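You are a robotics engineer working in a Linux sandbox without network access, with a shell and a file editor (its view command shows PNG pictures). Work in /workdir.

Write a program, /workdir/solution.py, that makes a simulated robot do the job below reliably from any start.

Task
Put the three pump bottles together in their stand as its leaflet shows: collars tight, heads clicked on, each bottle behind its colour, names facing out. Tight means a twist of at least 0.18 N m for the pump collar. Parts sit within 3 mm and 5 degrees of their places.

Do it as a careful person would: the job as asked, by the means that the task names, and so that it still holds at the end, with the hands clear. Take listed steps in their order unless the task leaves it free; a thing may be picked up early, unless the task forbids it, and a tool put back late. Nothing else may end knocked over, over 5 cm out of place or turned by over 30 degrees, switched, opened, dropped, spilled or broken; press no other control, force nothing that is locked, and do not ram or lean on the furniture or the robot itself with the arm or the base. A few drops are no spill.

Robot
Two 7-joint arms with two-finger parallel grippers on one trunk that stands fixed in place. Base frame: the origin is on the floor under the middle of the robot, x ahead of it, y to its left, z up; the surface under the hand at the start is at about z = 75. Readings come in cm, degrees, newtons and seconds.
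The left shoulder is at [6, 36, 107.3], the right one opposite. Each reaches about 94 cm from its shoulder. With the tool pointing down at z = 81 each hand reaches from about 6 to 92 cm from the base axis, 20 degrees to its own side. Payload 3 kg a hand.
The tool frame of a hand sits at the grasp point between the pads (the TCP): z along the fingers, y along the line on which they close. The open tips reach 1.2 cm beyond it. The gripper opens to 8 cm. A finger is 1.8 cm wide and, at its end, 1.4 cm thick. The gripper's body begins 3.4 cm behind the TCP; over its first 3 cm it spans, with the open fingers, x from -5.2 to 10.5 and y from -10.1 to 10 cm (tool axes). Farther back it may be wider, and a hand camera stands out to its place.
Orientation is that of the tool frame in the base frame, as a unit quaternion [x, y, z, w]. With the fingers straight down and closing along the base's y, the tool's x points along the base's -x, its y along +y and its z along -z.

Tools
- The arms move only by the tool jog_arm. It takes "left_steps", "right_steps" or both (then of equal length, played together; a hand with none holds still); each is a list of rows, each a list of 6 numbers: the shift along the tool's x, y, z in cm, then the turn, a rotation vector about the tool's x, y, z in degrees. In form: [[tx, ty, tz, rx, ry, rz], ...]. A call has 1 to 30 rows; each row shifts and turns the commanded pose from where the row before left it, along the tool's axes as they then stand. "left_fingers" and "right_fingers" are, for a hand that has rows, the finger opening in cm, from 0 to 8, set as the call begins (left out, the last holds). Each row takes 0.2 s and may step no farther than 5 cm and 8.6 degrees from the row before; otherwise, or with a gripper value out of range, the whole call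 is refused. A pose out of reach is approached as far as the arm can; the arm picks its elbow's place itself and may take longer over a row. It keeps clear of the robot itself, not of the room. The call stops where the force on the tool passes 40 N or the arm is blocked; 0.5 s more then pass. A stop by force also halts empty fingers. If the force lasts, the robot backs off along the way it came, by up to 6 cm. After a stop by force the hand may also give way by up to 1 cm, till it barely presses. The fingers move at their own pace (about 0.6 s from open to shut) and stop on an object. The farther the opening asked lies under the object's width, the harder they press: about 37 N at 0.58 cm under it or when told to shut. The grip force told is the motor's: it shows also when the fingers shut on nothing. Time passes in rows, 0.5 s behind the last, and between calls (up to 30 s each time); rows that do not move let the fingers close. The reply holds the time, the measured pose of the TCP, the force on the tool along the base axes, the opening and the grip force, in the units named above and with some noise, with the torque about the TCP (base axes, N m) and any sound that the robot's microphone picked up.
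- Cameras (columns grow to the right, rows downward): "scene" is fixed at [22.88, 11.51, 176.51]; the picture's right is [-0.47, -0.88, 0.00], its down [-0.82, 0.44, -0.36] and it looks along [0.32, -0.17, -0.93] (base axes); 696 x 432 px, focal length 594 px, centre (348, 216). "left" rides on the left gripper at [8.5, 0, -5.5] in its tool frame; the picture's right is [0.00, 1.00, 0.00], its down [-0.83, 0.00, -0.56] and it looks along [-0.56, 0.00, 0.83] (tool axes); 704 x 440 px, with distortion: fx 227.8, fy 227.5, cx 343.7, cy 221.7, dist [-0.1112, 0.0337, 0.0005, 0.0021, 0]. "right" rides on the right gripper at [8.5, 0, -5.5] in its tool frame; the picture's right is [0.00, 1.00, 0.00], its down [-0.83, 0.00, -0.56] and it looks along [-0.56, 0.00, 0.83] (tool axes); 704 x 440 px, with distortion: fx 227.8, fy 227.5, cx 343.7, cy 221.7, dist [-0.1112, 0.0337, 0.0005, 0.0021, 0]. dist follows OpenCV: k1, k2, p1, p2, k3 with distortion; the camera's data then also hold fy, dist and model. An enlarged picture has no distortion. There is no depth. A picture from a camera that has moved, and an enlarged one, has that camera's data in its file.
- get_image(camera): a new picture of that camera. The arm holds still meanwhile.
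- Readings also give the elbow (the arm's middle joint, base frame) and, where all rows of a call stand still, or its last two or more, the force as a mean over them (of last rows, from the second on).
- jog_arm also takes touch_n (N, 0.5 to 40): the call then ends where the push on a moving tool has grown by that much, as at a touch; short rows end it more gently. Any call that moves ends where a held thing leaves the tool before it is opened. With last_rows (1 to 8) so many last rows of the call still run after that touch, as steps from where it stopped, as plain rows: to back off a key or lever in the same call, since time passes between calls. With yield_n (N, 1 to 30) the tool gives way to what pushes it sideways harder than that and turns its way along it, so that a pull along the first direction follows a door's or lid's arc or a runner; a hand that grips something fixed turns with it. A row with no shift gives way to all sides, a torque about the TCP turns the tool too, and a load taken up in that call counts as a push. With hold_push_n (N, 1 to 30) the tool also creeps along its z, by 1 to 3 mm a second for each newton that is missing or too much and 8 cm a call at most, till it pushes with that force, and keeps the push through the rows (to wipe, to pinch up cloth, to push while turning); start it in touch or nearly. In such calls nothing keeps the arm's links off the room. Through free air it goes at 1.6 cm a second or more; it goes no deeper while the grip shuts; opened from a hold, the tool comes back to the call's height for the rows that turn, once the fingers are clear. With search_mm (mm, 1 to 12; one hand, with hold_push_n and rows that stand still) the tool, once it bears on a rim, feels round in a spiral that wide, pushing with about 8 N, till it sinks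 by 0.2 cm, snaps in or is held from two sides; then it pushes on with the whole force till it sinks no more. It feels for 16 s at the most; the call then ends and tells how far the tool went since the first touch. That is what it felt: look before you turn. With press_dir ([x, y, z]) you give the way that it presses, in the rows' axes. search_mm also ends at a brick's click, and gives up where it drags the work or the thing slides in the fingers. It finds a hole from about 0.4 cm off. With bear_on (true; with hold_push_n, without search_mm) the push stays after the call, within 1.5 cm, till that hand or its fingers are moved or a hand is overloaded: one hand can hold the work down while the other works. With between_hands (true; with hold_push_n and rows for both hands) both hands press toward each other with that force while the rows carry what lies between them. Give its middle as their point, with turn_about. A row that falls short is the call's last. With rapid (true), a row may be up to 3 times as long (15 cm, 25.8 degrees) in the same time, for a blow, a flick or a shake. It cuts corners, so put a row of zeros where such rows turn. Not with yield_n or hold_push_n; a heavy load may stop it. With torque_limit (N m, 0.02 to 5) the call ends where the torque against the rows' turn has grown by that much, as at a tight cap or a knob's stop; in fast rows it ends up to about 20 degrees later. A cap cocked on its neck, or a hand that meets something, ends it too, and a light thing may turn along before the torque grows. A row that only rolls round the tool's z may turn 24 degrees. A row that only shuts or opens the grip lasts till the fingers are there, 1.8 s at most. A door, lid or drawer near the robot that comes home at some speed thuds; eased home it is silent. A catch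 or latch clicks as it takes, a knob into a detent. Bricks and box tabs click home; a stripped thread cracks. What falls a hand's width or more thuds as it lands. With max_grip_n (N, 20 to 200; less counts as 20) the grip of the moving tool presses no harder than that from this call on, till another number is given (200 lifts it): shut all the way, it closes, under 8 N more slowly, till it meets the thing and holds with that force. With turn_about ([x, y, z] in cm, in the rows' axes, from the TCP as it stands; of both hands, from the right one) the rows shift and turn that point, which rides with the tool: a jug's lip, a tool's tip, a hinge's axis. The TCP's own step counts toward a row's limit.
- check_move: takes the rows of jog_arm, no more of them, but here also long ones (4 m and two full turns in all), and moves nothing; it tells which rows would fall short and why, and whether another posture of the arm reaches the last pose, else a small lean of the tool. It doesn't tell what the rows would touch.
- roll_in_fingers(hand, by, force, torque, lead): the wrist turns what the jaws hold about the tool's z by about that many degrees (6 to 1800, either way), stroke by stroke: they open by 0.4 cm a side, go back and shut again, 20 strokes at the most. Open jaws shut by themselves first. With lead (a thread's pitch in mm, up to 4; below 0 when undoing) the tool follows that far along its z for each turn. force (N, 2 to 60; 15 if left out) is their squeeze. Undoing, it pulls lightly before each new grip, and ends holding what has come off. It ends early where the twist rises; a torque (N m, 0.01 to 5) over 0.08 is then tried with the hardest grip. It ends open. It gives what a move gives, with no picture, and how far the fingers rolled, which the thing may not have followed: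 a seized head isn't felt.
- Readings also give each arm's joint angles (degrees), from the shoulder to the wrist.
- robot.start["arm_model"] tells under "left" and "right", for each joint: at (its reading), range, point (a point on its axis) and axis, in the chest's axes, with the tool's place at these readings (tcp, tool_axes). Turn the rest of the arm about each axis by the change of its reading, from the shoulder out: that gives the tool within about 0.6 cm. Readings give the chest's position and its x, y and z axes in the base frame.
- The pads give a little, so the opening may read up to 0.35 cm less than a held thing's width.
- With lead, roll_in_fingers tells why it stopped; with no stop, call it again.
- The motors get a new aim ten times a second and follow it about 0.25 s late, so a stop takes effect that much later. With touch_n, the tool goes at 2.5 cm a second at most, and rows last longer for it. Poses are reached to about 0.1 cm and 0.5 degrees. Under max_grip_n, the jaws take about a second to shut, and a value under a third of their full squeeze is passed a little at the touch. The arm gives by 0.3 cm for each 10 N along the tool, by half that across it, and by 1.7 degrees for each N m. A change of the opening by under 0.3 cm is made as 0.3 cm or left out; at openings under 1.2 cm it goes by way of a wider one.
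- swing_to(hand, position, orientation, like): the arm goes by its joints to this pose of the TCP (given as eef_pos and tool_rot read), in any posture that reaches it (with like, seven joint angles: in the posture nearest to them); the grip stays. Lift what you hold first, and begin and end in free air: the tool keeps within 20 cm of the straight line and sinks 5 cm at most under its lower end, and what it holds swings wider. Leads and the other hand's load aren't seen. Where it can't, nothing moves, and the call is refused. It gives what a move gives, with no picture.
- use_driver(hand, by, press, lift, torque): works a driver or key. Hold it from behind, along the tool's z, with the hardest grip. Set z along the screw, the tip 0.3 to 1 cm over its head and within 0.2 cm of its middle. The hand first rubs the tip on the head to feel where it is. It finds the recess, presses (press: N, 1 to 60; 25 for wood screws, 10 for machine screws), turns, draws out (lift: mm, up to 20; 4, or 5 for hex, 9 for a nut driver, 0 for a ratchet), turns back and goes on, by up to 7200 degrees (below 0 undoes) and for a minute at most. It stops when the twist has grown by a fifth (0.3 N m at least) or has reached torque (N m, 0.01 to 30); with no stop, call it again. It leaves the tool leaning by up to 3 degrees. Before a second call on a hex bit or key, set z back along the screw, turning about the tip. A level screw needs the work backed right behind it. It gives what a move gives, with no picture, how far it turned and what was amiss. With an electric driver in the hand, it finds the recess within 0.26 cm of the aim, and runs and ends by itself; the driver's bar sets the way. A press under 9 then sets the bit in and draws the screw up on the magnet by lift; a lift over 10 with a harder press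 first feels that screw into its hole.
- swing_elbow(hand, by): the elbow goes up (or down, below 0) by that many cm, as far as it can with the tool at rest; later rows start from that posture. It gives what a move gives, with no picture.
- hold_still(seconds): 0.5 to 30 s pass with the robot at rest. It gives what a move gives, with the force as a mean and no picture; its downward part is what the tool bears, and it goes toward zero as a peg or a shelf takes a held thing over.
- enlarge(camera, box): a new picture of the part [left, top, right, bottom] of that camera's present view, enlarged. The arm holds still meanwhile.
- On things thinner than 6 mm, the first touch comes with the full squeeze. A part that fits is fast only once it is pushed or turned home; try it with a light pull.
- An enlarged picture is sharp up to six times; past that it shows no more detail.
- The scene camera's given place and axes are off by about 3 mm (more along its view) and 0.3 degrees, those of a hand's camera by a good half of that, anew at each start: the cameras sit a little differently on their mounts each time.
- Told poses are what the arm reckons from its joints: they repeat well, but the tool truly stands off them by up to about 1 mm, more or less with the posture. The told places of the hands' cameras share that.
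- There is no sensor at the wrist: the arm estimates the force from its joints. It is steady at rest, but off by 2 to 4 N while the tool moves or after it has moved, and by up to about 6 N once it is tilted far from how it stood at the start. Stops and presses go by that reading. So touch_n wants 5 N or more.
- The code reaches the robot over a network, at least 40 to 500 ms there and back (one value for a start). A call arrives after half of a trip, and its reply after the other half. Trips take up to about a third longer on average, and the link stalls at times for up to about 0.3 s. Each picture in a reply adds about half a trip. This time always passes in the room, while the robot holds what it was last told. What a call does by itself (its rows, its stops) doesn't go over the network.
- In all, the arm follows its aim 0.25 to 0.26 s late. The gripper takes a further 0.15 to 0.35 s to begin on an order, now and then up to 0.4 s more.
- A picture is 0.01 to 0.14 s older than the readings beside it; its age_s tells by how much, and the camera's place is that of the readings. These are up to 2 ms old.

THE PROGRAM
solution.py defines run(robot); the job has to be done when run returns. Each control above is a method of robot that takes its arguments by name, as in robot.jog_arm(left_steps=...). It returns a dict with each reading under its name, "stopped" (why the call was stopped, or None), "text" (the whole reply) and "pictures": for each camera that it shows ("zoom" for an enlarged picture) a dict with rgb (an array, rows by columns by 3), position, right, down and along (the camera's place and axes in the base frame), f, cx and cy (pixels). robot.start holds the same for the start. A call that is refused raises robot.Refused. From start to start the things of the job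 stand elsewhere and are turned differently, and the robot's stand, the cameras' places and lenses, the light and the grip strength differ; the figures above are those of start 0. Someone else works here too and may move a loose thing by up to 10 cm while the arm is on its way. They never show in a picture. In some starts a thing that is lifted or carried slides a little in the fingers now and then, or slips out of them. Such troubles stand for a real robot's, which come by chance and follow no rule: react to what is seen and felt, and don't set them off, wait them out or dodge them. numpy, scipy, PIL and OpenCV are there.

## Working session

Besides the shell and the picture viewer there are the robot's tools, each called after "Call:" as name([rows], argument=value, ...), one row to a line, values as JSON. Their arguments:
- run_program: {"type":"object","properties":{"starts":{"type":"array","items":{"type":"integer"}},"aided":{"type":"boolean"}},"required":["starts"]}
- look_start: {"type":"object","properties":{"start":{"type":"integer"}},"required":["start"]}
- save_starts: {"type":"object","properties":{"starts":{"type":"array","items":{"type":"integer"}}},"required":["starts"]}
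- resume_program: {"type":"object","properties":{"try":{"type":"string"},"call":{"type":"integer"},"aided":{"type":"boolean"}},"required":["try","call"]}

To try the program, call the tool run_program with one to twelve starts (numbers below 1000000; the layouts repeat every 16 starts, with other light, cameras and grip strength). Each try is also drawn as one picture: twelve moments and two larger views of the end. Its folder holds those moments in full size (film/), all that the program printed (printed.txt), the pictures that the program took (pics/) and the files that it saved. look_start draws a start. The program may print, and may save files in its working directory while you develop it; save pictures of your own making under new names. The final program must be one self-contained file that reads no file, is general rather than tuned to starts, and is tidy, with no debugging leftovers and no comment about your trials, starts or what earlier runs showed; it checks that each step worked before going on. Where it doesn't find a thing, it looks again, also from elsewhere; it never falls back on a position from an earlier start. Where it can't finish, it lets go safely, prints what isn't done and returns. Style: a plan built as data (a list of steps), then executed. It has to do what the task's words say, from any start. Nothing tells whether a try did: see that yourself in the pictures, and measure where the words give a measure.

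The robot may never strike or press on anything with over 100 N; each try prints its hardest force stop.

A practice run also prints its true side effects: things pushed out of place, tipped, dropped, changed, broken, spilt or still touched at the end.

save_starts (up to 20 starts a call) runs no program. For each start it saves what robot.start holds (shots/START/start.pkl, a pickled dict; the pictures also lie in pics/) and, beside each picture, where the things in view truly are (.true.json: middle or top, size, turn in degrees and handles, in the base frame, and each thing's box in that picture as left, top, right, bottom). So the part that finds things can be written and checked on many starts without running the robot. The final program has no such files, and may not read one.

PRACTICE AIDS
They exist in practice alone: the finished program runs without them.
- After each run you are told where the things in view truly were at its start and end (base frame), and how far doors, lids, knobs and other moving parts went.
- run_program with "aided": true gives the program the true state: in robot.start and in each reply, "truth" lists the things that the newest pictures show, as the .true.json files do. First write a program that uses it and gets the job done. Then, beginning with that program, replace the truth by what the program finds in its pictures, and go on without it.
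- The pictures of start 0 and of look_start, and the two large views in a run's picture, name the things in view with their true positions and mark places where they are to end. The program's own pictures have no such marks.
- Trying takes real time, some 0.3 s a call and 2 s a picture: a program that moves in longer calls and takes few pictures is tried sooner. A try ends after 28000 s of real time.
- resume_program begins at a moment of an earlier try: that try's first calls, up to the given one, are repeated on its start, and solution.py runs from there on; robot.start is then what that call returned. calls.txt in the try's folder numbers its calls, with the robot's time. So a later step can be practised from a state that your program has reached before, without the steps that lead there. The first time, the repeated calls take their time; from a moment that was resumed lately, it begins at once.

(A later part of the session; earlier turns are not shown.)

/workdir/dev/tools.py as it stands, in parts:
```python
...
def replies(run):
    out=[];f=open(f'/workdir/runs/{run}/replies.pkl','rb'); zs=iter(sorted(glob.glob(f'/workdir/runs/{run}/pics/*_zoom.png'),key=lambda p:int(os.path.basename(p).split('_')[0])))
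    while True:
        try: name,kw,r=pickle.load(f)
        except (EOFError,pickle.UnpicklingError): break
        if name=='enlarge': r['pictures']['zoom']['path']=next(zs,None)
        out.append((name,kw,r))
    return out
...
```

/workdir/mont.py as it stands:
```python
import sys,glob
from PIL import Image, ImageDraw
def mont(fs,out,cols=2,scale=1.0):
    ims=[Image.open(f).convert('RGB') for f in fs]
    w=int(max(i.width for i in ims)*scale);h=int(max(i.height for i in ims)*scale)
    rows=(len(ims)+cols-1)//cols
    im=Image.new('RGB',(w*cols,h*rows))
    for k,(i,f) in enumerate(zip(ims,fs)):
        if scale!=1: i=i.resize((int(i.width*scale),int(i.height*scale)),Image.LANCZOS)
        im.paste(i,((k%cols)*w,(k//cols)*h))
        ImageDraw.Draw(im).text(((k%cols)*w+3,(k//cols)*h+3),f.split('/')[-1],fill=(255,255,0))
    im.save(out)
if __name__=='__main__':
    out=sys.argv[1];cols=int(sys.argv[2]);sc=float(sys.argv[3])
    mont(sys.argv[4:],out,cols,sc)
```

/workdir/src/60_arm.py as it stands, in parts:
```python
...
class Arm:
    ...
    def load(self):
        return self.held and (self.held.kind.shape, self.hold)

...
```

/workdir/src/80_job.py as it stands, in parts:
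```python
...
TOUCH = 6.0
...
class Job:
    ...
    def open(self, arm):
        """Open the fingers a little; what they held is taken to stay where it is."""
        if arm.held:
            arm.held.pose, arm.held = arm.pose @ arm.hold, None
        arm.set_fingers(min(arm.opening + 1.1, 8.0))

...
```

Call:
run_program(starts=[32,34], aided=true)

```text
start 32: the program ran to its end; ended at 496 s after 406 calls; force stops 0; side effects: none; picture: runs/020_start32/film.png
truly, at the start (base frame, cm): refill bottle middle [66.0, 8.5, 82.4], turned -90.0 degrees; pump chamber middle [66.0, -26.5, 82.5], turned -90.0 degrees; pump spring middle [51.9, 2.8, 77.7], turned -165.0 degrees; pump piston middle [56.8, 5.5, 78.3], turned -48.0 degrees; refill bottle middle [66.0, 16.9, 82.4], turned -86.0 degrees; pump chamber middle [66.0, -34.0, 82.5], turned -90.0 degrees; pump spring middle [41.2, 20.8, 77.7], turned 23.0 degrees; pump piston middle [40.6, 17.7, 78.3], turned -146.0 degrees; refill bottle middle [65.5, 26.5, 82.4], turned -82.0 degrees; pump chamber middle [66.0, -41.5, 82.5], turned -90.0 degrees; pump spring middle [60.6, 16.4, 77.7], turned 20.0 degrees; pump piston middle [48.1, 5.2, 78.3], turned -31.0 degrees; drip tray middle [46.5, -10.5, 77.0], turned -54.0 degrees; name strip middle [43.5, 16.0, 77.6], turned -90.0 degrees; pump collar middle [57.0, -26.5, 77.6], turned -90.0 degrees; pump head middle [47.1, -26.5, 77.2], turned -90.0 degrees
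truly, at the end (base frame, cm): refill bottle middle [63.7, -1.6, 83.2], turned -90.0 degrees; pump chamber middle [63.6, -1.6, 84.3], turned -89.0 degrees; pump spring middle [51.9, 2.8, 77.7], turned -165.0 degrees; pump piston middle [56.8, 5.5, 78.3], turned -48.0 degrees; refill bottle middle [63.6, -9.0, 83.2], turned -90.0 degrees; pump chamber middle [63.6, -9.0, 84.3], turned -89.0 degrees; pump spring middle [41.2, 20.8, 77.7], turned 23.0 degrees; pump piston middle [40.6, 17.7, 78.3], turned -146.0 degrees; refill bottle middle [63.6, -16.4, 83.2], turned -90.0 degrees; pump chamber middle [66.0, -41.5, 82.5], turned -90.0 degrees; pump spring middle [60.6, 16.4, 77.7], turned 20.0 degrees; pump piston middle [48.1, 5.2, 78.3], turned -31.0 degrees; drip tray middle [46.5, -10.5, 77.0], turned -54.0 degrees; name strip middle [43.5, 16.0, 77.6], turned -90.0 degrees; pump collar middle [57.0, -26.5, 77.6], turned -90.0 degrees; pump head middle [47.1, -26.5, 77.2], turned -90.0 degrees
put in the chamber (middle): the chamber does not sit in its place
put in the chamber (middle): there is no clear way for the left arm
put in the chamber (middle): there is no clear way for the left arm
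put in the chamber (middle): there is no clear way for the left arm
put in the chamber (middle): there is no clear way for the left arm
put in the chamber (middle): there is no clear way for the left arm
Not done: put in the chamber (middle), put in the chamber (right), put in the spring (left), put in the spring (middle), put in the spring (right), put in the piston (left), put in the piston (middle), put in the piston (right), tighten the collar (left), tighten the collar (middle), tighten the collar (right), click on the head (left), click on the head (middle), click on the head (right), put in the drip tray, put in the name strip

start 34: the program ran to its end; ended at 801 s after 589 calls; force stops 0; side effects: none; picture: runs/020_start34/film.png
truly, at the start (base frame, cm): refill bottle middle [61.0, 13.5, 82.4], turned -90.0 degrees; pump chamber middle [61.0, -21.5, 82.5], turned -90.0 degrees; pump spring middle [41.4, 16.6, 77.7], turned -12.0 degrees; pump piston middle [41.1, 26.8, 78.3], turned 110.0 degrees; refill bottle middle [61.0, 21.9, 82.4], turned -86.0 degrees; pump chamber middle [61.0, -29.0, 82.5], turned -90.0 degrees; pump spring middle [52.2, 34.6, 77.7], turned 128.0 degrees; pump piston middle [36.4, 0.7, 78.3], turned -17.0 degrees; refill bottle middle [61.0, 30.3, 82.4], turned -93.0 degrees; pump chamber middle [61.0, -36.5, 82.5], turned -90.0 degrees; pump spring middle [40.1, 35.1, 77.7], turned -55.0 degrees; pump piston middle [53.8, 13.3, 78.3], turned 70.0 degrees; drip tray middle [42.3, -1.3, 77.0], turned 98.0 degrees; name strip middle [38.5, 21.0, 77.6], turned -90.0 degrees; pump collar middle [51.8, -23.3, 77.6], turned -93.0 degrees; pump head middle [42.1, -21.5, 77.2], turned -90.0 degrees
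truly, at the end (base frame, cm): refill bottle middle [58.7, 3.4, 83.2], turned -89.0 degrees; pump chamber middle [58.6, 3.4, 84.3], turned -91.0 degrees; pump spring middle [41.4, 16.6, 77.7], turned -12.0 degrees; pump piston middle [41.1, 26.8, 78.3], turned 110.0 degrees; refill bottle middle [58.6, -4.0, 83.2], turned -91.0 degrees; pump chamber middle [58.6, -4.0, 84.3], turned -107.0 degrees; pump spring middle [52.2, 34.6, 77.7], turned 128.0 degrees; pump piston middle [36.4, 0.7, 78.3], turned -17.0 degrees; refill bottle middle [58.6, -11.4, 83.2], turned -90.0 degrees; pump chamber middle [58.7, -11.4, 84.3], turned -91.0 degrees; pump spring middle [58.5, 3.4, 87.9], turned -65.0 degrees; pump piston middle [53.8, 13.3, 78.3], turned 70.0 degrees; drip tray middle [42.3, -1.3, 77.0], turned 98.0 degrees; name strip middle [38.5, 21.0, 77.6], turned -90.0 degrees; pump collar middle [51.8, -23.3, 77.6], turned -93.0 degrees; pump head middle [42.1, -21.5, 77.2], turned -90.0 degrees
put in the spring (left): the spring would not go in
put in the spring (left): the spring does not sit in its place
put in the spring (left): there is no clear way for the left arm
put in the spring (left): there is no clear way for the left arm
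put in the spring (left): there is no clear way for the left arm
put in the spring (left): there is no clear way for the left arm
Not done: put in the spring (left), put in the spring (middle), put in the spring (right), put in the piston (left), put in the piston (middle), put in the piston (right), tighten the collar (left), tighten the collar (middle), tighten the collar (right), click on the head (left), click on the head (middle), click on the head (right), put in the drip tray, put in the name strip
```

```bash
cd /workdir; cat > lg.sh <<'EOF'
#!/bin/bash
# lg.sh run [pattern]: the trace without routes and settles
grep -v -E '\] (route|settled|press) ' runs/$1/log.txt | grep -E "${2:-.}" | sed -e 's/stopped in row/row/; s/the force on the tool changed by as much as was asked; the c/TOUCH/' | cut -c1-${W:-210}
EOF
chmod +x lg.sh; ./lg.sh 020_start32 | grep -v found | head -90
```

```text
[4 p1 3s] calibrated left <[-0.1  -0.06  0.16] yaw -0.0 lean 0.0> 0.97
[7 p3 5s] calibrated right <[ 0.06  0.09 -0.1 ] yaw -0.0 lean 0.0> 0.94
[8 p4 5s] board <[55.42 -9.07 76.18] yaw -0.0 lean 0.0> 0.87
[8 p4 5s] STEP put in the amber bottle
[33 p12 58s] transfer amber bottle <[65.94  8.51 76.19] yaw 1.1 lean 0.0> left cost 0.00 open 4.32 height 0.00
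[40 p14 65s] relocated amber bottle <[65.91  8.52 76.12] yaw 0.1 lean 0.3> moved [-0.03  0.01 -0.07] [0.94 0.92] [vs truth [-0.06  0.01 -0.08] yaw 0 tilt 0]
[45 p14 72s] gripped amber bottle 2.64 [ 1.  -1.8  3.7]
[54 p16 80s] hold amber bottle kept [0.04 0.05 0.05] 0.44 slid [0.03 0.04 0.07] 0.39 [0.94 0.94] [vs truth [-0.05 -0.01 -0.11] yaw 0 tilt 0]
[54 p16 80s] relocated stand <[63.64 -9.04 76.06] yaw 0.1 lean 0.4> moved [-0.03 -0.08 -0.17] [0.93 0.93] 
[57 p16 85s] inserted amber bottle height -0.02 end 0.00 [-0.1 -0.2  3.7] [vs truth [-0.05  0.01 -0.11] yaw 0 tilt 0]
[65 p18 92s] relocated stand <[63.62 -8.99 76.15] yaw 0.2 lean 0.7> moved [-0.02  0.05  0.09] [0.9 0.9] 
[65 p18 92s] relocated amber bottle <[63.59 -1.57 76.98] yaw -0.3 lean 0.3> moved [-0.   -0.07 -0.05] [0.94 0.92] [vs truth [-0.09  0.01 -0.02] yaw 0 tilt 0]
[65 p18 92s] CHECK put in the amber bottle <[-0.   -0.07 -0.05] yaw -0.5 lean 0.5> spin -0.52
[65 p18 92s] STEP put in the cream bottle
[66 p18 92s] transfer cream bottle <[65.91 16.98 76.36] yaw 4.7 lean 0.0> left cost 0.00 open 4.32 height 0.00
[73 p20 100s] relocated cream bottle <[65.93 16.88 76.12] yaw 4.0 lean 0.2> moved [ 0.03 -0.1  -0.24] [0.92 0.9 ] [vs truth [-0.05 -0.03 -0.08] yaw 4 tilt 0]
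[77 p20 106s] gripped cream bottle 2.64 [-0.3  0.6  2.3]
[86 p22 115s] hold cream bottle kept [ 0.05 -0.    0.03] 4.49 slid [0.05 0.   0.05] 4.48 [0.94 0.94] [vs truth [-0.07  0.01 -0.09] yaw 5 tilt 1]
[86 p22 115s] relocated stand <[63.58 -8.98 76.08] yaw 0.1 lean 0.2> moved [-0.03  0.01 -0.07] [0.91 0.92] 
[93 p22 124s] inserted cream bottle height 0.01 end 0.00 [ 0.3 -1.5  2.5] [vs truth [-0.06  0.03 -0.11] yaw 0 tilt 0]
[101 p24 130s] relocated stand <[63.66 -8.97 76.08] yaw -0.1 lean 0.3> moved [ 0.08  0.01 -0.  ] [0.88 0.88] 
[101 p24 130s] relocated cream bottle <[63.6  -8.95 76.94] yaw 0.4 lean 0.1> moved [-0.06  0.01  0.06] [0.9  0.89] [vs truth [-0.01  0.03 -0.06] yaw 0 tilt 0]
[101 p24 130s] CHECK put in the cream bottle <[-0.06  0.01  0.06] yaw 0.5 lean 0.4> spin 0.50
[101 p24 130s] STEP put in the blue bottle
[102 p24 130s] transfer blue bottle <[65.38 26.59 76.32] yaw 7.4 lean 0.0> left cost 0.50 open 4.32 height 0.00
[109 p26 138s] relocated blue bottle <[65.4  26.48 76.14] yaw 8.8 lean 0.4> moved [ 0.02 -0.11 -0.18] [0.88 0.89] [vs truth [-0.05 -0.01 -0.06] yaw 8 tilt 0]
[114 p26 144s] gripped blue bottle 2.64 [-0.7 -1.1  1.3]
[123 p28 155s] hold blue bottle kept [-0.32  0.01  0.05] 1.19 slid [-0.3   0.    0.07] 1.11 [0.82 0.83] [vs truth [ 0.09  0.01 -0.1 ] yaw -1 tilt 0]
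[123 p28 155s] relocated stand <[63.6  -8.93 76.05] yaw -0.0 lean 0.5> moved [-0.06  0.04 -0.03] [0.97 0.97] 
[130 p28 163s] stop left row 4 (left hand): TOUCH [ 63.42 -16.44  92.11] for [ 63.48 -16.41  89.17] [-1.   0.2  0. ]
[130 p28 163s] inserted blue bottle height 2.79 end 0.00 [-1.   0.2  0. ] [vs truth [ 0.17  0.02 -0.05] yaw 0 tilt 2]
[137 p30 169s] hold blue bottle kept [ 0.02  0.   -0.01] 0.22 slid [0.01 0.   0.01] 0.27 [0.83 0.83] [vs truth [ 0.15  0.   -0.08] yaw 0 tilt 1]
[137 p30 169s] relocated stand <[63.54 -8.93 76.1 ] yaw 0.1 lean 0.8> moved [-0.06  0.    0.05] [0.93 0.96] 
[144 p30 177s] stop left row 3 (left hand): TOUCH [ 63.53 -16.43  92.06] for [ 63.48 -16.45  89.2 ] [ 1.2 -1.2  0.7]
[144 p30 177s] inserted blue bottle height 2.71 end 0.00 [ 1.2 -1.2  0.7] [vs truth [ 0.21 -0.   -0.1 ] yaw 0 tilt 2]
[151 p32 182s] hold blue bottle kept [ 0.11  0.01 -0.02] 0.58 slid [ 0.2   0.   -0.03] 1.24 [0.84 0.84] [vs truth [ 0.13  0.06 -0.13] yaw 0 tilt 2]
[151 p32 182s] relocated stand <[63.58 -8.86 76.11] yaw 0.1 lean 0.7> moved [0.04 0.06 0.01] [0.93 0.95] 
[155 p32 189s] inserted blue bottle height 0.05 end 0.00 [ 0.9 -0.6  4.5] [vs truth [ 0.13  0.03 -0.06] yaw 0 tilt 1]
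[163 p34 196s] relocated stand <[63.7  -8.96 76.09] yaw -0.1 lean 0.7> moved [ 0.12 -0.1  -0.02] [0.94 0.94] 
[163 p34 196s] relocated blue bottle <[ 63.55 -16.33  76.89] yaw 0.0 lean 0.4> moved [-0.13  0.12 -0.07] [0.9 0.9] [vs truth [-0.    0.06 -0.11] yaw 0 tilt 0]
[163 p34 196s] CHECK put in the blue bottle <[-0.13  0.12 -0.07] yaw 0.1 lean 1.1> spin 0.07
[163 p34 196s] STEP put in the chamber (left)
[166 p34 204s] transfer chamber <[ 65.9  -26.49  76.31] yaw 0.0 lean 0.0> right cost 0.00 open 3.55 height 0.00
[173 p36 212s] relocated chamber <[ 65.85 -26.59  76.19] yaw -0.0 lean 0.4> moved [-0.05 -0.09 -0.13] [0.86 0.92] [vs truth [-0.12 -0.08 -0.01] yaw 0 tilt 0]
[181 p36 221s] gripped chamber 1.84 [-0.1  0.5  0.9]
[189 p38 229s] hold chamber kept [-0.02  0.01 -0.  ] 0.13 slid [-0.09  0.01  0.03] 0.07 [0.88 0.88] [vs truth [ 0.01 -0.05 -0.12] yaw 0 tilt 0]
[189 p38 229s] relocated amber bottle <[63.52 -1.7  76.92] yaw -0.1 lean 0.4> moved [-0.18 -0.18  0.15] [0.97 0.95] [vs truth [-0.13 -0.1  -0.08] yaw 0 tilt 0]
[197 p38 243s] inserted chamber height 0.03 end 0.00 [-0.7 -1.8  4.4] [vs truth [ 0.06 -0.11 -0.05] yaw 0 tilt 1]
[205 p40 250s] relocated amber bottle <[63.62 -1.62 76.99] yaw 0.3 lean 0.4> moved [0.1  0.08 0.07] [0.82 0.78] [vs truth [-0.07 -0.06 -0.01] yaw 0 tilt 0]
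[205 p40 250s] relocated chamber <[63.57 -1.66 77.94] yaw -0.1 lean 0.2> moved [-0.06  0.05 -0.05] [0.95 0.94] [vs truth [-0.01 -0.07 -0.06] yaw 1 tilt 0]
[205 p40 250s] CHECK put in the chamber (left) <[-0.06  0.05 -0.05] yaw -0.0 lean 0.9> spin 0.00
[205 p40 250s] STEP put in the chamber (middle)
[206 p40 250s] transfer chamber <[ 65.87 -34.02  76.3 ] yaw 0.0 lean 0.0> right cost 0.00 open 3.55 height 0.00
[214 p42 259s] relocated chamber <[ 65.89 -34.04  76.09] yaw -0.0 lean 0.4> moved [ 0.03 -0.02 -0.21] [0.89 0.93] [vs truth [-0.06 -0.06 -0.11] yaw 0 tilt 0]
[219 p42 265s] gripped chamber 1.84 [ 0.5 -0.3  1.4]
[227 p44 273s] hold chamber kept [ 0.02  0.01 -0.01] 0.05 slid [-0.07  0.01 -0.01] 0.39 [0.88 0.88] [vs truth [ 0.06 -0.08 -0.13] yaw 0 tilt 0]
[227 p44 273s] relocated cream bottle <[63.5  -9.05 76.92] yaw 0.3 lean 0.3> moved [-0.13 -0.11 -0.03] [0.94 0.92] [vs truth [-0.07 -0.05 -0.08] yaw 0 tilt 0]
[234 p44 286s] inserted chamber height -0.00 end 0.00 [-1.4 -0.8  4. ] [vs truth [ 0.07 -0.1  -0.08] yaw 0 tilt 0]
[242 p46 293s] relocated cream bottle <[63.93 -9.02 76.9 ] yaw 0.1 lean 0.6> moved [ 0.43  0.03 -0.02] [0.78 0.65] [vs truth [ 0.27 -0.05 -0.1 ] yaw 0 tilt 0]
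[242 p46 293s] relocated chamber <[63.48 -9.02 77.92] yaw -0.1 lean 0.3> moved [-0.32  0.06  0.02] [0.87 0.91] [vs truth [-0.09 -0.01 -0.08] yaw 1 tilt 0]
[242 p46 293s] CHECK put in the chamber (middle) <[-0.32  0.06  0.03] yaw -0.0 lean 0.9> spin 0.00
[242 p46 293s] TROUBLE put in the chamber (middle) the chamber does not sit in its place
[242 p46 293s] STEP put in the chamber (middle)
[267 p56 324s] TROUBLE put in the chamber (middle) there is no clear way for the left arm
[267 p56 324s] STEP put in the chamber (middle)
[301 p70 366s] TROUBLE put in the chamber (middle) there is no clear way for the left arm
[301 p70 366s] STEP put in the chamber (middle)
[335 p84 410s] TROUBLE put in the chamber (middle) there is no clear way for the left arm
[335 p84 410s] STEP put in the chamber (middle)
[369 p98 448s] TROUBLE put in the chamber (middle) there is no clear way for the left arm
[369 p98 448s] STEP put in the chamber (middle)
[403 p112 491s] TROUBLE put in the chamber (middle) there is no clear way for the left arm
[406 p112 496s] cpu 52.95
```

```bash
cd /workdir; ./lg.sh 020_start34 | grep -v found | awk '/STEP put in the chamber .left/{f=1} f' | head -110
```

```text
[144 p30 202s] STEP put in the chamber (left)
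[147 p30 210s] transfer chamber <[ 60.76 -21.44  76.38] yaw 0.0 lean 0.0> right cost 0.00 open 3.55 height 0.00
[154 p32 218s] relocated chamber <[ 60.88 -21.56  76.12] yaw -0.0 lean 0.3> moved [ 0.12 -0.12 -0.26] [0.86 0.91] [vs truth [-0.08 -0.07 -0.08] yaw 0 tilt 0]
[160 p32 226s] gripped chamber 1.84 [0.2 1.6 2.7]
[168 p34 236s] hold chamber kept [-0.03 -0.05 -0.01] 0.16 slid [-0.03 -0.05 -0.01] 0.14 [0.83 0.84] [vs truth [-0.02 -0.07 -0.1 ] yaw 0 tilt 1]
[168 p34 236s] relocated amber bottle <[58.52  3.25 76.9 ] yaw 0.1 lean 0.3> moved [-0.31 -0.04  0.18] [0.95 0.94] [vs truth [-0.05 -0.04 -0.1 ] yaw 0 tilt 0]
[176 p34 252s] inserted chamber height 0.08 end 0.00 [1.7 0.7 5.7] [vs truth [-0.06 -0.02 -0.12] yaw 0 tilt 1]
[184 p36 259s] relocated amber bottle <[58.58  3.36 76.95] yaw 1.7 lean 0.3> moved [0.06 0.11 0.05] [0.79 0.88] [vs truth [-0.09 -0.03 -0.05] yaw 1 tilt 0]
[184 p36 259s] relocated chamber <[58.57  3.35 77.97] yaw -0.7 lean 0.3> moved [-0.07 -0.03  0.02] [0.93 0.93] [vs truth [-0.1  -0.05 -0.03] yaw -1 tilt 0]
[184 p36 259s] CHECK put in the chamber (left) <[-0.07 -0.03  0.02] yaw -0.0 lean 1.7> spin 0.00
[184 p36 259s] STEP put in the chamber (middle)
[185 p36 259s] transfer chamber <[ 60.81 -28.87  76.37] yaw 0.0 lean 0.0> right cost 0.00 open 3.55 height 0.00
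[193 p38 269s] relocated chamber <[ 60.82 -29.07  76.17] yaw 0.0 lean 0.4> moved [ 0.02 -0.2  -0.2 ] [0.9  0.93] [vs truth [-0.14 -0.05 -0.03] yaw 0 tilt 0]
[201 p38 280s] gripped chamber 1.84 [ 1.  -0.2  0.4]
[209 p40 290s] hold chamber kept [0.07 0.   0.01] 0.58 slid [0.09 0.01 0.04] 0.81 [0.87 0.87] [vs truth [-0.11  0.01 -0.04] yaw -19 tilt 1]
[209 p40 290s] relocated cream bottle <[58.54 -3.94 76.94] yaw 0.4 lean 0.3> moved [-0.21  0.05  0.02] [0.93 0.93] [vs truth [-0.13 -0.05 -0.06] yaw 0 tilt 0]
[214 p40 302s] stop right row 30 (right hand): the force on the tool changed by as much as was asked; the [58.37 -3.62 91.23] for [58.35 -3.66 90.79] [ 0.7 -0.7  1.5]
[214 p40 302s] inserted chamber height 0.29 end 0.00 [ 0.7 -0.7  1.5] [vs truth [-0.08 -0.07  0.12] yaw -17 tilt 1]
[222 p42 310s] relocated cream bottle <[58.58 -4.06 76.91] yaw -0.9 lean 0.1> moved [ 0.04 -0.12 -0.03] [0.69 0.82] [vs truth [-0.   -0.06 -0.09] yaw -1 tilt 0]
[222 p42 310s] relocated chamber <[58.53 -4.04 77.93] yaw -0.6 lean 0.2> moved [-0.08  0.01  0.03] [0.88 0.9 ] [vs truth [-0.06 -0.04 -0.07] yaw -17 tilt 0]
[222 p42 310s] CHECK put in the chamber (middle) <[-0.08  0.01  0.03] yaw -0.0 lean 1.6> spin 0.00
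[222 p42 310s] STEP put in the chamber (right)
[223 p42 310s] transfer chamber <[ 60.81 -36.31  76.35] yaw 0.0 lean 0.0> right cost 0.00 open 3.55 height 0.00
[231 p44 320s] relocated chamber <[ 60.87 -36.51  76.12] yaw -0.0 lean 0.4> moved [ 0.07 -0.2  -0.23] [0.91 0.93] [vs truth [-0.09 -0.03 -0.08] yaw 0 tilt 0]
[239 p44 330s] gripped chamber 1.84 [ 1.4 -0.3  0.4]
[247 p46 340s] hold chamber kept [0.09 0.02 0.01] 0.26 slid [ 0.08  0.02 -0.  ] 0.19 [0.88 0.89] [vs truth [-0.04 -0.01 -0.04] yaw -1 tilt 1]
[247 p46 340s] relocated blue bottle <[ 58.47 -11.56  76.99] yaw -2.2 lean 0.4> moved [-0.16 -0.05  0.02] [0.93 0.93] [vs truth [-0.08 -0.06 -0.01] yaw -1 tilt 0]
[252 p46 352s] stop right row 1 (right hand): the force on the tool changed by as much as was asked; the  [ 58.4  -11.19  90.98] for [ 58.4  -11.25  90.84] [1.  0.3 0.6]
[252 p46 352s] inserted chamber height -0.01 end 0.00 [1.  0.3 0.6] [vs truth [-0.03 -0.08 -0.13] yaw -1 tilt 2]
[260 p48 360s] relocated blue bottle <[ 58.6  -11.46  76.9 ] yaw 0.2 lean 0.2> moved [ 0.12  0.1  -0.09] [0.79 0.88] [vs truth [ 0.01 -0.07 -0.1 ] yaw 0 tilt 0]
[260 p48 360s] relocated chamber <[ 58.62 -11.45  77.91] yaw -0.6 lean 0.1> moved [-0.    0.03  0.01] [0.93 0.94] [vs truth [-0.07 -0.05 -0.09] yaw -1 tilt 0]
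[260 p48 360s] CHECK put in the chamber (right) <[-0.    0.03  0.01] yaw -0.0 lean 1.6> spin 0.00
[260 p48 360s] STEP put in the spring (left)
[263 p48 366s] transfer spring <[39.97 35.02 76.44] yaw 0.0 lean 0.0> left cost 0.00 open 2.84 height 2.90
[270 p50 375s] relocated spring <[40.11 35.08 76.07] yaw -0.0 lean 0.4> moved [ 0.14  0.06 -0.37] [0.99 0.99] [vs truth [-0.01 -0.03 -0.13] yaw 35 tilt 0]
[278 p50 385s] gripped spring 1.15 [0.1 1.  0. ]
[286 p52 396s] hold spring kept [-0.06  0.   -0.02] 0.82 slid [-0.68 -0.05  0.05] 11.69 [0.76 0.97] [vs truth [ 0.3  -0.08 -0.15] yaw 19 tilt 2]
[286 p52 396s] relocated chamber <[58.57  3.37 78.02] yaw -0.7 lean 0.3> moved [0.01 0.02 0.05] [0.93 0.94] [vs truth [-0.09 -0.03  0.02] yaw -1 tilt 0]
[293 p52 405s] stop left row 4 (left hand): TOUCH [58.62  3.44 93.47] for [58.54  3.43 92.45] [-0.5  0.8  0.9]
[293 p52 405s] inserted spring height 3.92 end 2.90 [-0.5  0.8  0.9] [vs truth [ 0.3  -0.08 -0.26] yaw 18 tilt 11]
[300 p54 412s] hold spring kept [-0.04  0.01 -0.01] 0.61 slid [-0.52 -0.   -0.2 ] 13.03 [0.96 0.95] [vs truth [ 0.28 -0.09 -0.17] yaw 18 tilt 11]
[300 p54 412s] relocated chamber <[58.6   3.35 78.03] yaw -0.7 lean 0.2> moved [ 0.02 -0.01  0.  ] [0.95 0.97] [vs truth [-0.09 -0.04  0.03] yaw -1 tilt 0]
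[307 p54 421s] stop left row 4 (left hand): TOUCH [58.55  3.44 93.5 ] for [58.53  3.42 92.45] [-1.4 -0.2  0.5]
[307 p54 421s] inserted spring height 3.95 end 2.90 [-1.4 -0.2  0.5] [vs truth [ 0.32 -0.08 -0.22] yaw 18 tilt 13]
[314 p56 428s] hold spring kept [0.02 0.   0.  ] 0.39 slid [-0.5   0.04 -0.18] 12.85 [0.96 0.95] [vs truth [ 0.3  -0.02 -0.24] yaw 18 tilt 13]
[314 p56 428s] relocated chamber <[58.59  3.37 78.04] yaw -0.7 lean 0.1> moved [-0.    0.02  0.01] [0.95 0.97] [vs truth [-0.09 -0.03  0.04] yaw -1 tilt 0]
[318 p56 434s] stop left row 5 (left hand): TOUCH [58.66  3.4  93.42] for [58.64  3.41 92.46] [-0.9  0.5 -0.5]
[318 p56 434s] inserted spring height 3.86 end 2.90 [-0.9  0.5 -0.5] [vs truth [ 0.34 -0.01 -0.2 ] yaw 18 tilt 15]
[325 p58 441s] hold spring kept [0.04 0.01 0.  ] 0.91 slid [-0.5   0.02 -0.18] 12.87 [0.99 0.96] [vs truth [ 0.35 -0.06 -0.21] yaw 17 tilt 15]
[325 p58 441s] relocated chamber <[58.58  3.41 78.06] yaw -0.7 lean 0.1> moved [-0.01  0.04  0.02] [0.96 0.97] [vs truth [-0.11  0.    0.06] yaw -1 tilt 0]
[328 p58 446s] stop left row 5 (left hand): TOUCH [58.4   3.42 93.46] for [58.37  3.45 92.47] [-0.2 -0.1  1.3]
[328 p58 446s] inserted spring height 3.89 end 2.90 [-0.2 -0.1  1.3] [vs truth [ 0.38 -0.1  -0.25] yaw 17 tilt 16]
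[335 p60 453s] hold spring kept [ 0.03 -0.01  0.  ] 0.42 slid [-0.16  0.   -0.35] 15.54 [0.91 0.89] [vs truth [ 0.3  -0.04 -0.26] yaw 18 tilt 16]
[335 p60 453s] relocated chamber <[58.58  3.41 78.03] yaw -0.7 lean 0.2> moved [-0.   -0.   -0.03] [0.96 0.96] [vs truth [-0.    0.    0.03] yaw -1 tilt 0]
[342 p60 462s] stop left row 4 (left hand): TOUCH [58.53  3.53 93.45] for [58.51  3.57 92.44] [-1.4  0.6  0.8]
[342 p60 462s] inserted spring height 3.91 end 2.90 [-1.4  0.6  0.8] [vs truth [ 0.31  0.   -0.26] yaw 17 tilt 15]
[349 p62 469s] hold spring kept [ 0.04 -0.   -0.  ] 0.76 slid [-0.37 -0.03 -0.11] 9.57 [0.86 0.92] [vs truth [ 0.47  0.03 -0.22] yaw 17 tilt 16]
[349 p62 469s] relocated chamber <[58.56  3.41 78.03] yaw -0.7 lean 0.1> moved [-0.02 -0.    0.  ] [0.96 0.96] [vs truth [-0.02  0.    0.03] yaw -1 tilt 0]
[356 p62 478s] stop left row 4 (left hand): TOUCH [58.6   3.3  93.42] for [58.62  3.29 92.44] [-0.1  0.8  2. ]
[356 p62 478s] inserted spring height 3.88 end 2.90 [-0.1  0.8  2. ] [vs truth [ 0.35  0.02 -0.29] yaw 16 tilt 25]
[357 p62 480s] TROUBLE put in the spring (left) the spring would not go in
[357 p62 480s] STEP put in the spring (left)
[360 p63 485s] hold spring kept [-0.   -0.01 -0.01] 0.46 slid [0.9  0.05 0.08] 14.49 [0.86 0.95] [vs truth [-0.02  0.02 -0.12] yaw 32 tilt 25]
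[363 p63 490s] stop left row 4 (left hand): TOUCH [40.39 34.98 79.11] for [40.29 35.05 78.94] [-1.5  1.7  1.6]
[388 p71 526s] transfer spring <[39.76 35.   76.28] yaw 0.0 lean 0.0> left cost 0.00 open 2.84 height 2.90
[395 p73 534s] relocated spring <[39.93 34.91 76.03] yaw 0.0 lean 0.3> moved [ 0.17 -0.09 -0.26] [0.99 1.  ] [vs truth [ 0.03 -0.09 -0.17] yaw 34 tilt 0]
[403 p73 544s] gripped spring 1.15 [-0.5  1.6  0.5]
[411 p75 557s] hold spring kept [0.01 0.01 0.04] 0.08 slid [-0.49 -0.03  0.08] 14.18 [0.74 0.95] [vs truth [ 0.03 -0.08 -0.3 ] yaw 19 tilt 0]
[411 p75 557s] relocated chamber <[58.41  3.38 78.15] yaw -0.0 lean 0.3> moved [ 0.1  -0.11 -0.43] [0.94 0.85] [vs truth [-0.16 -0.01  0.15] yaw -1 tilt 0]
[418 p75 567s] stop left row 4 (left hand): TOUCH [58.71  3.35 93.36] for [58.74  3.4  92.56] [0.7 1.  0.8]
[418 p75 567s] inserted spring height 3.69 end 2.90 [0.7 1.  0.8] [vs truth [-0.05 -0.05 -0.25] yaw 19 tilt 14]
[425 p77 573s] hold spring kept [ 0.07  0.03 -0.  ] 1.38 slid [-0.8   0.03 -0.23] 13.40 [0.92 0.92] [vs truth [-0.01 -0.03 -0.23] yaw 19 tilt 14]
[425 p77 573s] relocated chamber <[58.56  3.43 78.12] yaw -0.0 lean 0.2> moved [ 0.15  0.06 -0.04] [0.93 0.96] [vs truth [-0.04  0.01  0.12] yaw -1 tilt 0]
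[430 p77 580s] stop left row 5 (left hand): TOUCH [58.81  3.41 93.27] for [58.83  3.37 92.51] [-1.4  0.7  1.7]
[430 p77 580s] inserted spring height 3.66 end 2.90 [-1.4  0.7  1.7] [vs truth [-0.05  0.04 -0.23] yaw 18 tilt 14]
[437 p79 587s] hold spring kept [ 0.04  0.01 -0.  ] 0.74 slid [-0.05 -0.01  0.02] 4.77 [0.9 0.9] [vs truth [-0.05 -0.04 -0.22] yaw 18 tilt 14]
[437 p79 587s] relocated chamber <[58.54  3.41 78.02] yaw -0.0 lean 0.2> moved [-0.02 -0.02 -0.1 ] [0.93 0.96] [vs truth [-0.04 -0.    0.02] yaw -1 tilt 0]
[441 p79 593s] inserted spring height 2.83 end 2.90 [1.1 1.1 2.2] [vs truth [-0.04 -0.05 -0.25] yaw 18 tilt 13]
[449 p81 600s] relocated chamber <[58.52  3.39 77.98] yaw -0.0 lean 0.2> moved [-0.02 -0.01 -0.04] [0.94 0.93] [vs truth [-0.06 -0.   -0.02] yaw -1 tilt 0]
[449 p81 600s] relocated spring <[58.45  3.37 87.84] yaw -15.0 lean 0.2> moved [-0.1  -0.03  1.46] [0.69 0.72] [vs truth [-0.05 -0.03  1.44] yaw 25 tilt 0]
[449 p81 600s] CHECK put in the spring (left) <[-0.1  -0.03  1.46] yaw -15.0 lean 0.2> spin 0.00
[449 p81 600s] TROUBLE put in the spring (left) the spring does not sit in its place
[449 p81 600s] STEP put in the spring (left)
[484 p95 649s] TROUBLE put in the spring (left) there is no clear way for the left arm
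[484 p95 649s] STEP put in the spring (left)
[518 p109 698s] TROUBLE put in the spring (left) there is no clear way for the left arm
[518 p109 698s] STEP put in the spring (left)
[552 p123 750s] TROUBLE put in the spring (left) there is no clear way for the left arm
[552 p123 750s] STEP put in the spring (left)
[586 p137 795s] TROUBLE put in the spring (left) there is no clear way for the left arm
[589 p137 801s] cpu 55.68
```

```bash
cd /workdir; cat > dev/slides.py <<'EOF'
import sys,pickle,numpy as np
from scipy.spatial.transform import Rotation as Rot
np.set_printoptions(precision=2,suppress=True,linewidth=200)
for run in sys.argv[1:]:
    print('==',run); h=open(f'/workdir/runs/{run}/replies.pkl','rb'); n=-1; last={}
    while True:
        try: name,kw,r=pickle.load(h)
        except Exception: break
        n+=1
        if 'left_eef_pos' not in r or not r.get('truth'): continue
        for s in ('left','right'):
            if r[s+'_finger_force']<15: last.pop(s,None); continue
            p=np.array(r[s+'_eef_pos']); R=Rot.from_quat(r[s+'_tool_rot']).as_matrix()
            c=[(t,R.T@(np.array(t['centre'])-p)) for t in r['truth']]
            t,l=min(c,key=lambda q:np.hypot(q[1][0],q[1][1])+0.1*abs(q[1][2]))
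            if np.hypot(l[0],l[1])>1.5: continue
            yaw=(t['yaw']-np.degrees(np.arctan2(-R[1,0],-R[0,0]))+180)%360-180
            cur=(t['name'],l,yaw,t['tilt'])
            if s in last and last[s][0]==cur[0]:
                d=l-last[s][1]; dy=(yaw-last[s][2]+180)%360-180; dt=t['tilt']-last[s][3]
                if np.linalg.norm(d)>0.1 or abs(dy)>2.5 or abs(dt)>2.5: print(n,name,s,t['name'],'d',d,'dyaw %.0f dtilt %.0f'%(dy,dt),'w',r[s+'_grip_width'],'rows',len(kw.get(s+'_steps',[])),'touch' if kw.get('touch_n') else '',(r['stopped'] or '')[:40],p)
            last[s]=cur
EOF
python3 dev/slides.py 020_start32 020_start34; ls runs/020_start34/*held_spring* | head -3; python3 mont.py v/a.png 1 0.9 $(ls runs/020_start34/*held_spring* | head -1) $(ls runs/020_start34/*_spring.jpg | grep -v held| tail -1) 2>&1 | tail -1
```

```text
== 020_start32
49 jog_arm left refill bottle d [-0.1  -0.04 -0.06] dyaw 0 dtilt 0 w 2.64 rows 3   [69.62 -1.47 96.52]
50 jog_arm left refill bottle d [ 0.1  -0.01 -0.  ] dyaw 0 dtilt 0 w 2.64 rows 1   [69.62 -1.46 96.52]
52 jog_arm left refill bottle d [-0.09  0.04  0.04] dyaw 0 dtilt 0 w 2.64 rows 3   [63.63 -1.4  95.06]
80 jog_arm left refill bottle d [0.04 0.03 0.08] dyaw 5 dtilt 1 w 2.64 rows 9   [ 69.5   -9.11 105.29]
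147 jog_arm left refill bottle d [ 0.01 -0.01  0.1 ] dyaw 0 dtilt 0 w 2.64 rows 1   [ 69.4  -16.38  96.59]
197 jog_arm right pump chamber d [ 0.13  0.11 -0.01] dyaw -1 dtilt 0 w 1.84 rows 1 touch  [63.53 -1.65 90.94]
229 jog_arm right pump chamber d [-0.08  0.07  0.02] dyaw 0 dtilt 0 w 1.84 rows 3   [ 63.57  -8.93 102.61]
232 jog_arm right pump chamber d [ 0.09 -0.01  0.08] dyaw 1 dtilt 0 w 1.84 rows 2   [ 63.47  -8.95 102.64]
233 jog_arm right pump chamber d [-0.03  0.08 -0.08] dyaw 0 dtilt -1 w 1.84 rows 30 touch  [63.54 -9.03 91.16]
== 020_start34
49 jog_arm left refill bottle d [-0.01 -0.11 -0.01] dyaw -0 dtilt 0 w 2.67 rows 3   [60.97 13.49 90.97]
50 jog_arm left refill bottle d [-0.02  0.1   0.01] dyaw 0 dtilt 0 w 2.67 rows 4   [ 60.96  13.49 102.78]
86 jog_arm left refill bottle d [-0.04 -0.07  0.06] dyaw -0 dtilt 0 w 2.67 rows 9   [ 64.68  -4.08 105.3 ]
123 jog_arm left refill bottle d [-0.04  0.01  0.1 ] dyaw 0 dtilt 0 w 2.67 rows 14   [ 64.58 -11.37 105.43]
127 jog_arm left refill bottle d [-0.03  0.09 -0.05] dyaw 0 dtilt 0 w 2.67 rows 3   [ 58.59 -11.41  94.94]
163 jog_arm right pump chamber d [ 0.07 -0.05 -0.06] dyaw 0 dtilt 2 w 1.84 rows 9   [ 64.53   3.87 106.65]
164 jog_arm right pump chamber d [-0.08  0.    0.07] dyaw 0 dtilt -1 w 1.84 rows 1   [ 64.55   3.87 106.62]
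174 jog_arm right pump chamber d [-0.05 -0.05 -0.08] dyaw 0 dtilt 0 w 1.84 rows 2   [ 58.36   3.57 102.57]
175 jog_arm right pump chamber d [0.06 0.08 0.03] dyaw 0 dtilt 0 w 1.84 rows 30 touch  [58.32  3.59 91.1 ]
176 jog_arm right pump chamber d [-0.09 -0.05 -0.04] dyaw -0 dtilt 0 w 1.84 rows 1 touch  [58.32  3.63 90.96]
202 jog_arm right pump chamber d [ 0.08 -0.01 -0.07] dyaw 0 dtilt 0 w 1.84 rows 7   [ 60.84 -29.05  96.19]
203 jog_arm right pump chamber d [-0.06 -0.01  0.04] dyaw -24 dtilt 0 w 1.84 rows 4   [ 60.78 -29.04 106.83]
204 jog_arm right pump chamber d [ 0.04 -0.    0.03] dyaw 6 dtilt 1 w 1.81 rows 9   [ 64.23  -3.49 106.76]
210 jog_arm right pump chamber d [ 0.08  0.06 -0.06] dyaw 1 dtilt 1 w 1.81 rows 2   [ 58.18  -3.65 103.81]
214 jog_arm right pump chamber d [-0.05  0.04  0.21] dyaw 1 dtilt 0 w 1.78 rows 30 touch stopped in row 30 (right hand): the forc [58.37 -3.62 91.23]
241 jog_arm right pump chamber d [ 0.12 -0.02 -0.04] dyaw 0 dtilt 0 w 1.84 rows 4   [ 61.   -36.64 106.88]
251 jog_arm right pump chamber d [-0.06 -0.12  0.02] dyaw 0 dtilt 0 w 1.84 rows 30 touch  [ 58.36 -11.19  91.2 ]
252 jog_arm right pump chamber d [ 0.04  0.1  -0.02] dyaw 0 dtilt 0 w 1.84 rows 1 touch stopped in row 1 (right hand): the force [ 58.4  -11.19  90.98]
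287 jog_arm left pump spring d [-0.04 -0.04  0.  ] dyaw -1 dtilt 9 w 1.15 rows 3   [58.55  3.3  95.13]
289 jog_arm left pump spring d [-0.1   0.02  0.02] dyaw -0 dtilt -1 w 1.15 rows 2   [58.49  3.4  94.05]
291 jog_arm left pump spring d [ 0.09  0.04 -0.  ] dyaw 1 dtilt 1 w 1.15 rows 2   [58.58  3.47 94.03]
294 jog_arm left pump spring d [-0.06 -0.09  0.06] dyaw 0 dtilt 0 w 1.15 rows 5   [58.57  3.43 96.74]
301 jog_arm left pump spring d [-0.   -0.11  0.02] dyaw 0 dtilt 1 w 1.15 rows 2   [58.51  3.44 95.27]
303 jog_arm left pump spring d [0.   0.09 0.05] dyaw -1 dtilt 0 w 1.15 rows 2   [58.52  3.45 94.14]
307 jog_arm left pump spring d [0.08 0.05 0.04] dyaw -1 dtilt 1 w 1.15 rows 6 touch stopped in row 4 (left hand): the force  [58.55  3.44 93.5 ]
316 jog_arm left pump spring d [ 0.01 -0.02 -0.11] dyaw -0 dtilt 0 w 1.15 rows 3   [58.62  3.49 94.06]
318 jog_arm left pump spring d [0.04 0.02 0.06] dyaw 0 dtilt 3 w 1.15 rows 6 touch stopped in row 5 (left hand): the force  [58.66  3.4  93.42]
328 jog_arm left pump spring d [ 0.13  0.01 -0.01] dyaw 0 dtilt 2 w 1.15 rows 6 touch stopped in row 5 (left hand): the force  [58.4   3.42 93.46]
329 jog_arm left pump spring d [-0.11 -0.04  0.  ] dyaw 0 dtilt 0 w 1.15 rows 5   [58.29  3.46 96.78]
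330 jog_arm left pump spring d [ 0.13 -0.05 -0.01] dyaw -1 dtilt 0 w 1.15 rows 3   [64.41  3.41 98.25]
350 jog_arm left pump spring d [ 0.05  0.06 -0.05] dyaw -1 dtilt 9 w 1.15 rows 2   [58.6   3.35 95.25]
356 jog_arm left pump spring d [-0.11  0.01 -0.06] dyaw 0 dtilt 0 w 1.15 rows 6 touch stopped in row 4 (left hand): the force  [58.6   3.3  93.42]
357 jog_arm left pump spring d [0.1  0.02 0.01] dyaw 0 dtilt 0 w 1.15 rows 5   [58.6   3.28 96.79]
361 jog_arm left pump spring d [ 0.    0.07 -0.02] dyaw 2 dtilt -14 w 1.15 rows 4   [40.32 35.04 80.05]
404 jog_arm left pump spring d [-0.04 -0.11 -0.  ] dyaw 0 dtilt 0 w 1.15 rows 3   [39.89 34.92 81.53]
409 jog_arm left pump spring d [-0.07  0.05 -0.07] dyaw 0 dtilt 0 w 1.15 rows 3   [58.57  3.23 97.13]
412 jog_arm left pump spring d [ 0.01 -0.01  0.07] dyaw 0 dtilt 14 w 1.15 rows 3   [58.77  3.42 95.37]
414 jog_arm left pump spring d [-0.1  -0.   -0.01] dyaw 0 dtilt 0 w 1.15 rows 2   [58.8   3.44 94.11]
415 jog_arm left pump spring d [ 0.09 -0.    0.03] dyaw 0 dtilt 0 w 1.15 rows 2   [58.8   3.44 94.22]
runs/020_start34/k032_p52_held_spring.jpg
runs/020_start34/k034_p54_held_spring.jpg
runs/020_start34/k036_p56_held_spring.jpg
```

View /workdir/v/a.png

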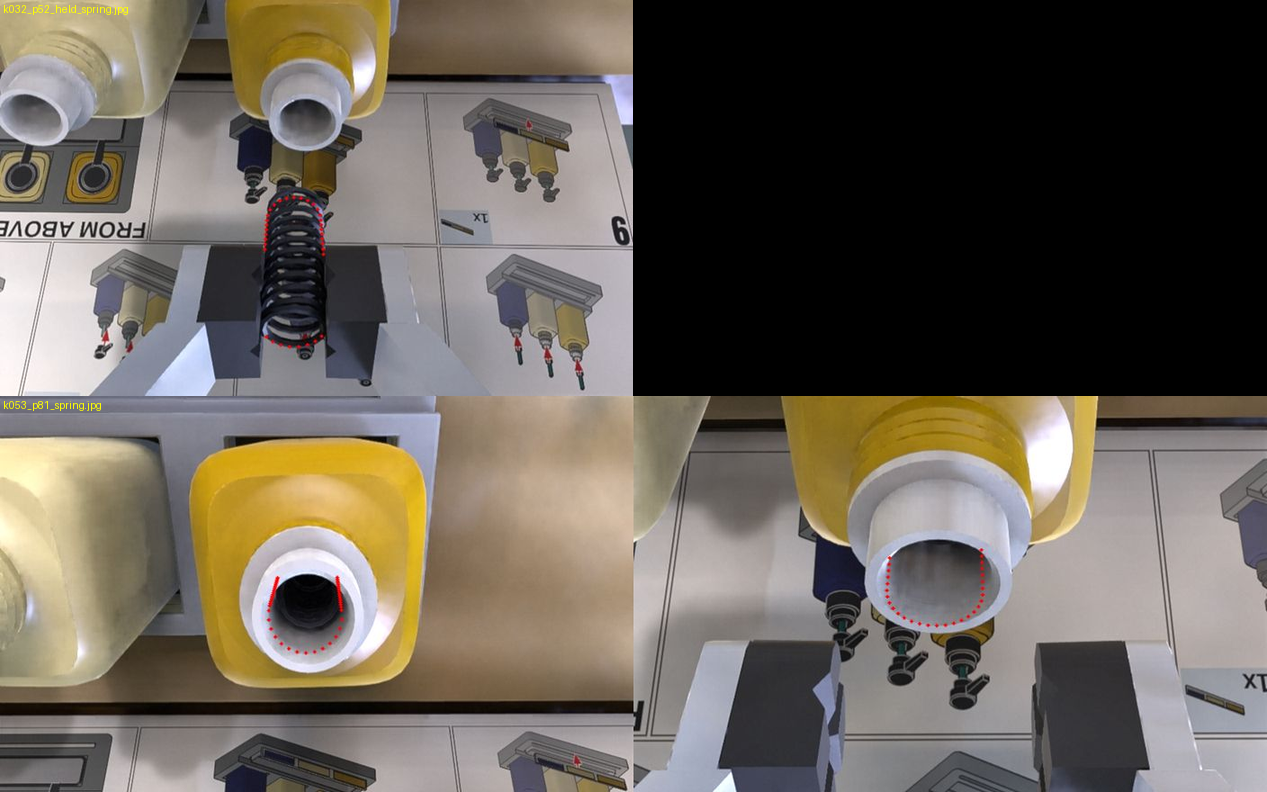

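```bash
cd /workdir; ls runs/020_start32/*.jpg | sed 's/.*\///' | tr '\n' ' '; python3 - <<'EOF'
import cv2,glob,numpy as np
f=lambda p:cv2.imread(sorted(glob.glob('/workdir/runs/020_start32/'+p))[0])
a=np.hstack([f('*p28_held_blue*'),f('*p38_held_cham*')]); b=f('*p46_cream*')
cv2.imwrite('/workdir/v/a.png',np.vstack([a,b]))
EOF
```

```text
k001_p14_amber_bottle.jpg k002_p16_held_amber_bottle.jpg k003_p16_stand.jpg k004_p18_stand.jpg k005_p18_amber_bottle.jpg k006_p20_cream_bottle.jpg k007_p22_held_cream_bottle.jpg k008_p22_stand.jpg k009_p24_stand.jpg k010_p24_cream_bottle.jpg k011_p26_blue_bottle.jpg k012_p28_held_blue_bottle.jpg k013_p28_stand.jpg k014_p30_held_blue_bottle.jpg k015_p30_stand.jpg k016_p32_held_blue_bottle.jpg k017_p32_stand.jpg k018_p34_stand.jpg k019_p34_blue_bottle.jpg k020_p36_chamber.jpg k021_p38_held_chamber.jpg k022_p38_amber_bottle.jpg k023_p40_amber_bottle.jpg k024_p40_chamber.jpg k025_p42_chamber.jpg k026_p44_held_chamber.jpg k027_p44_cream_bottle.jpg k028_p46_cream_bottle.jpg k029_p46_chamber.jpg 
```

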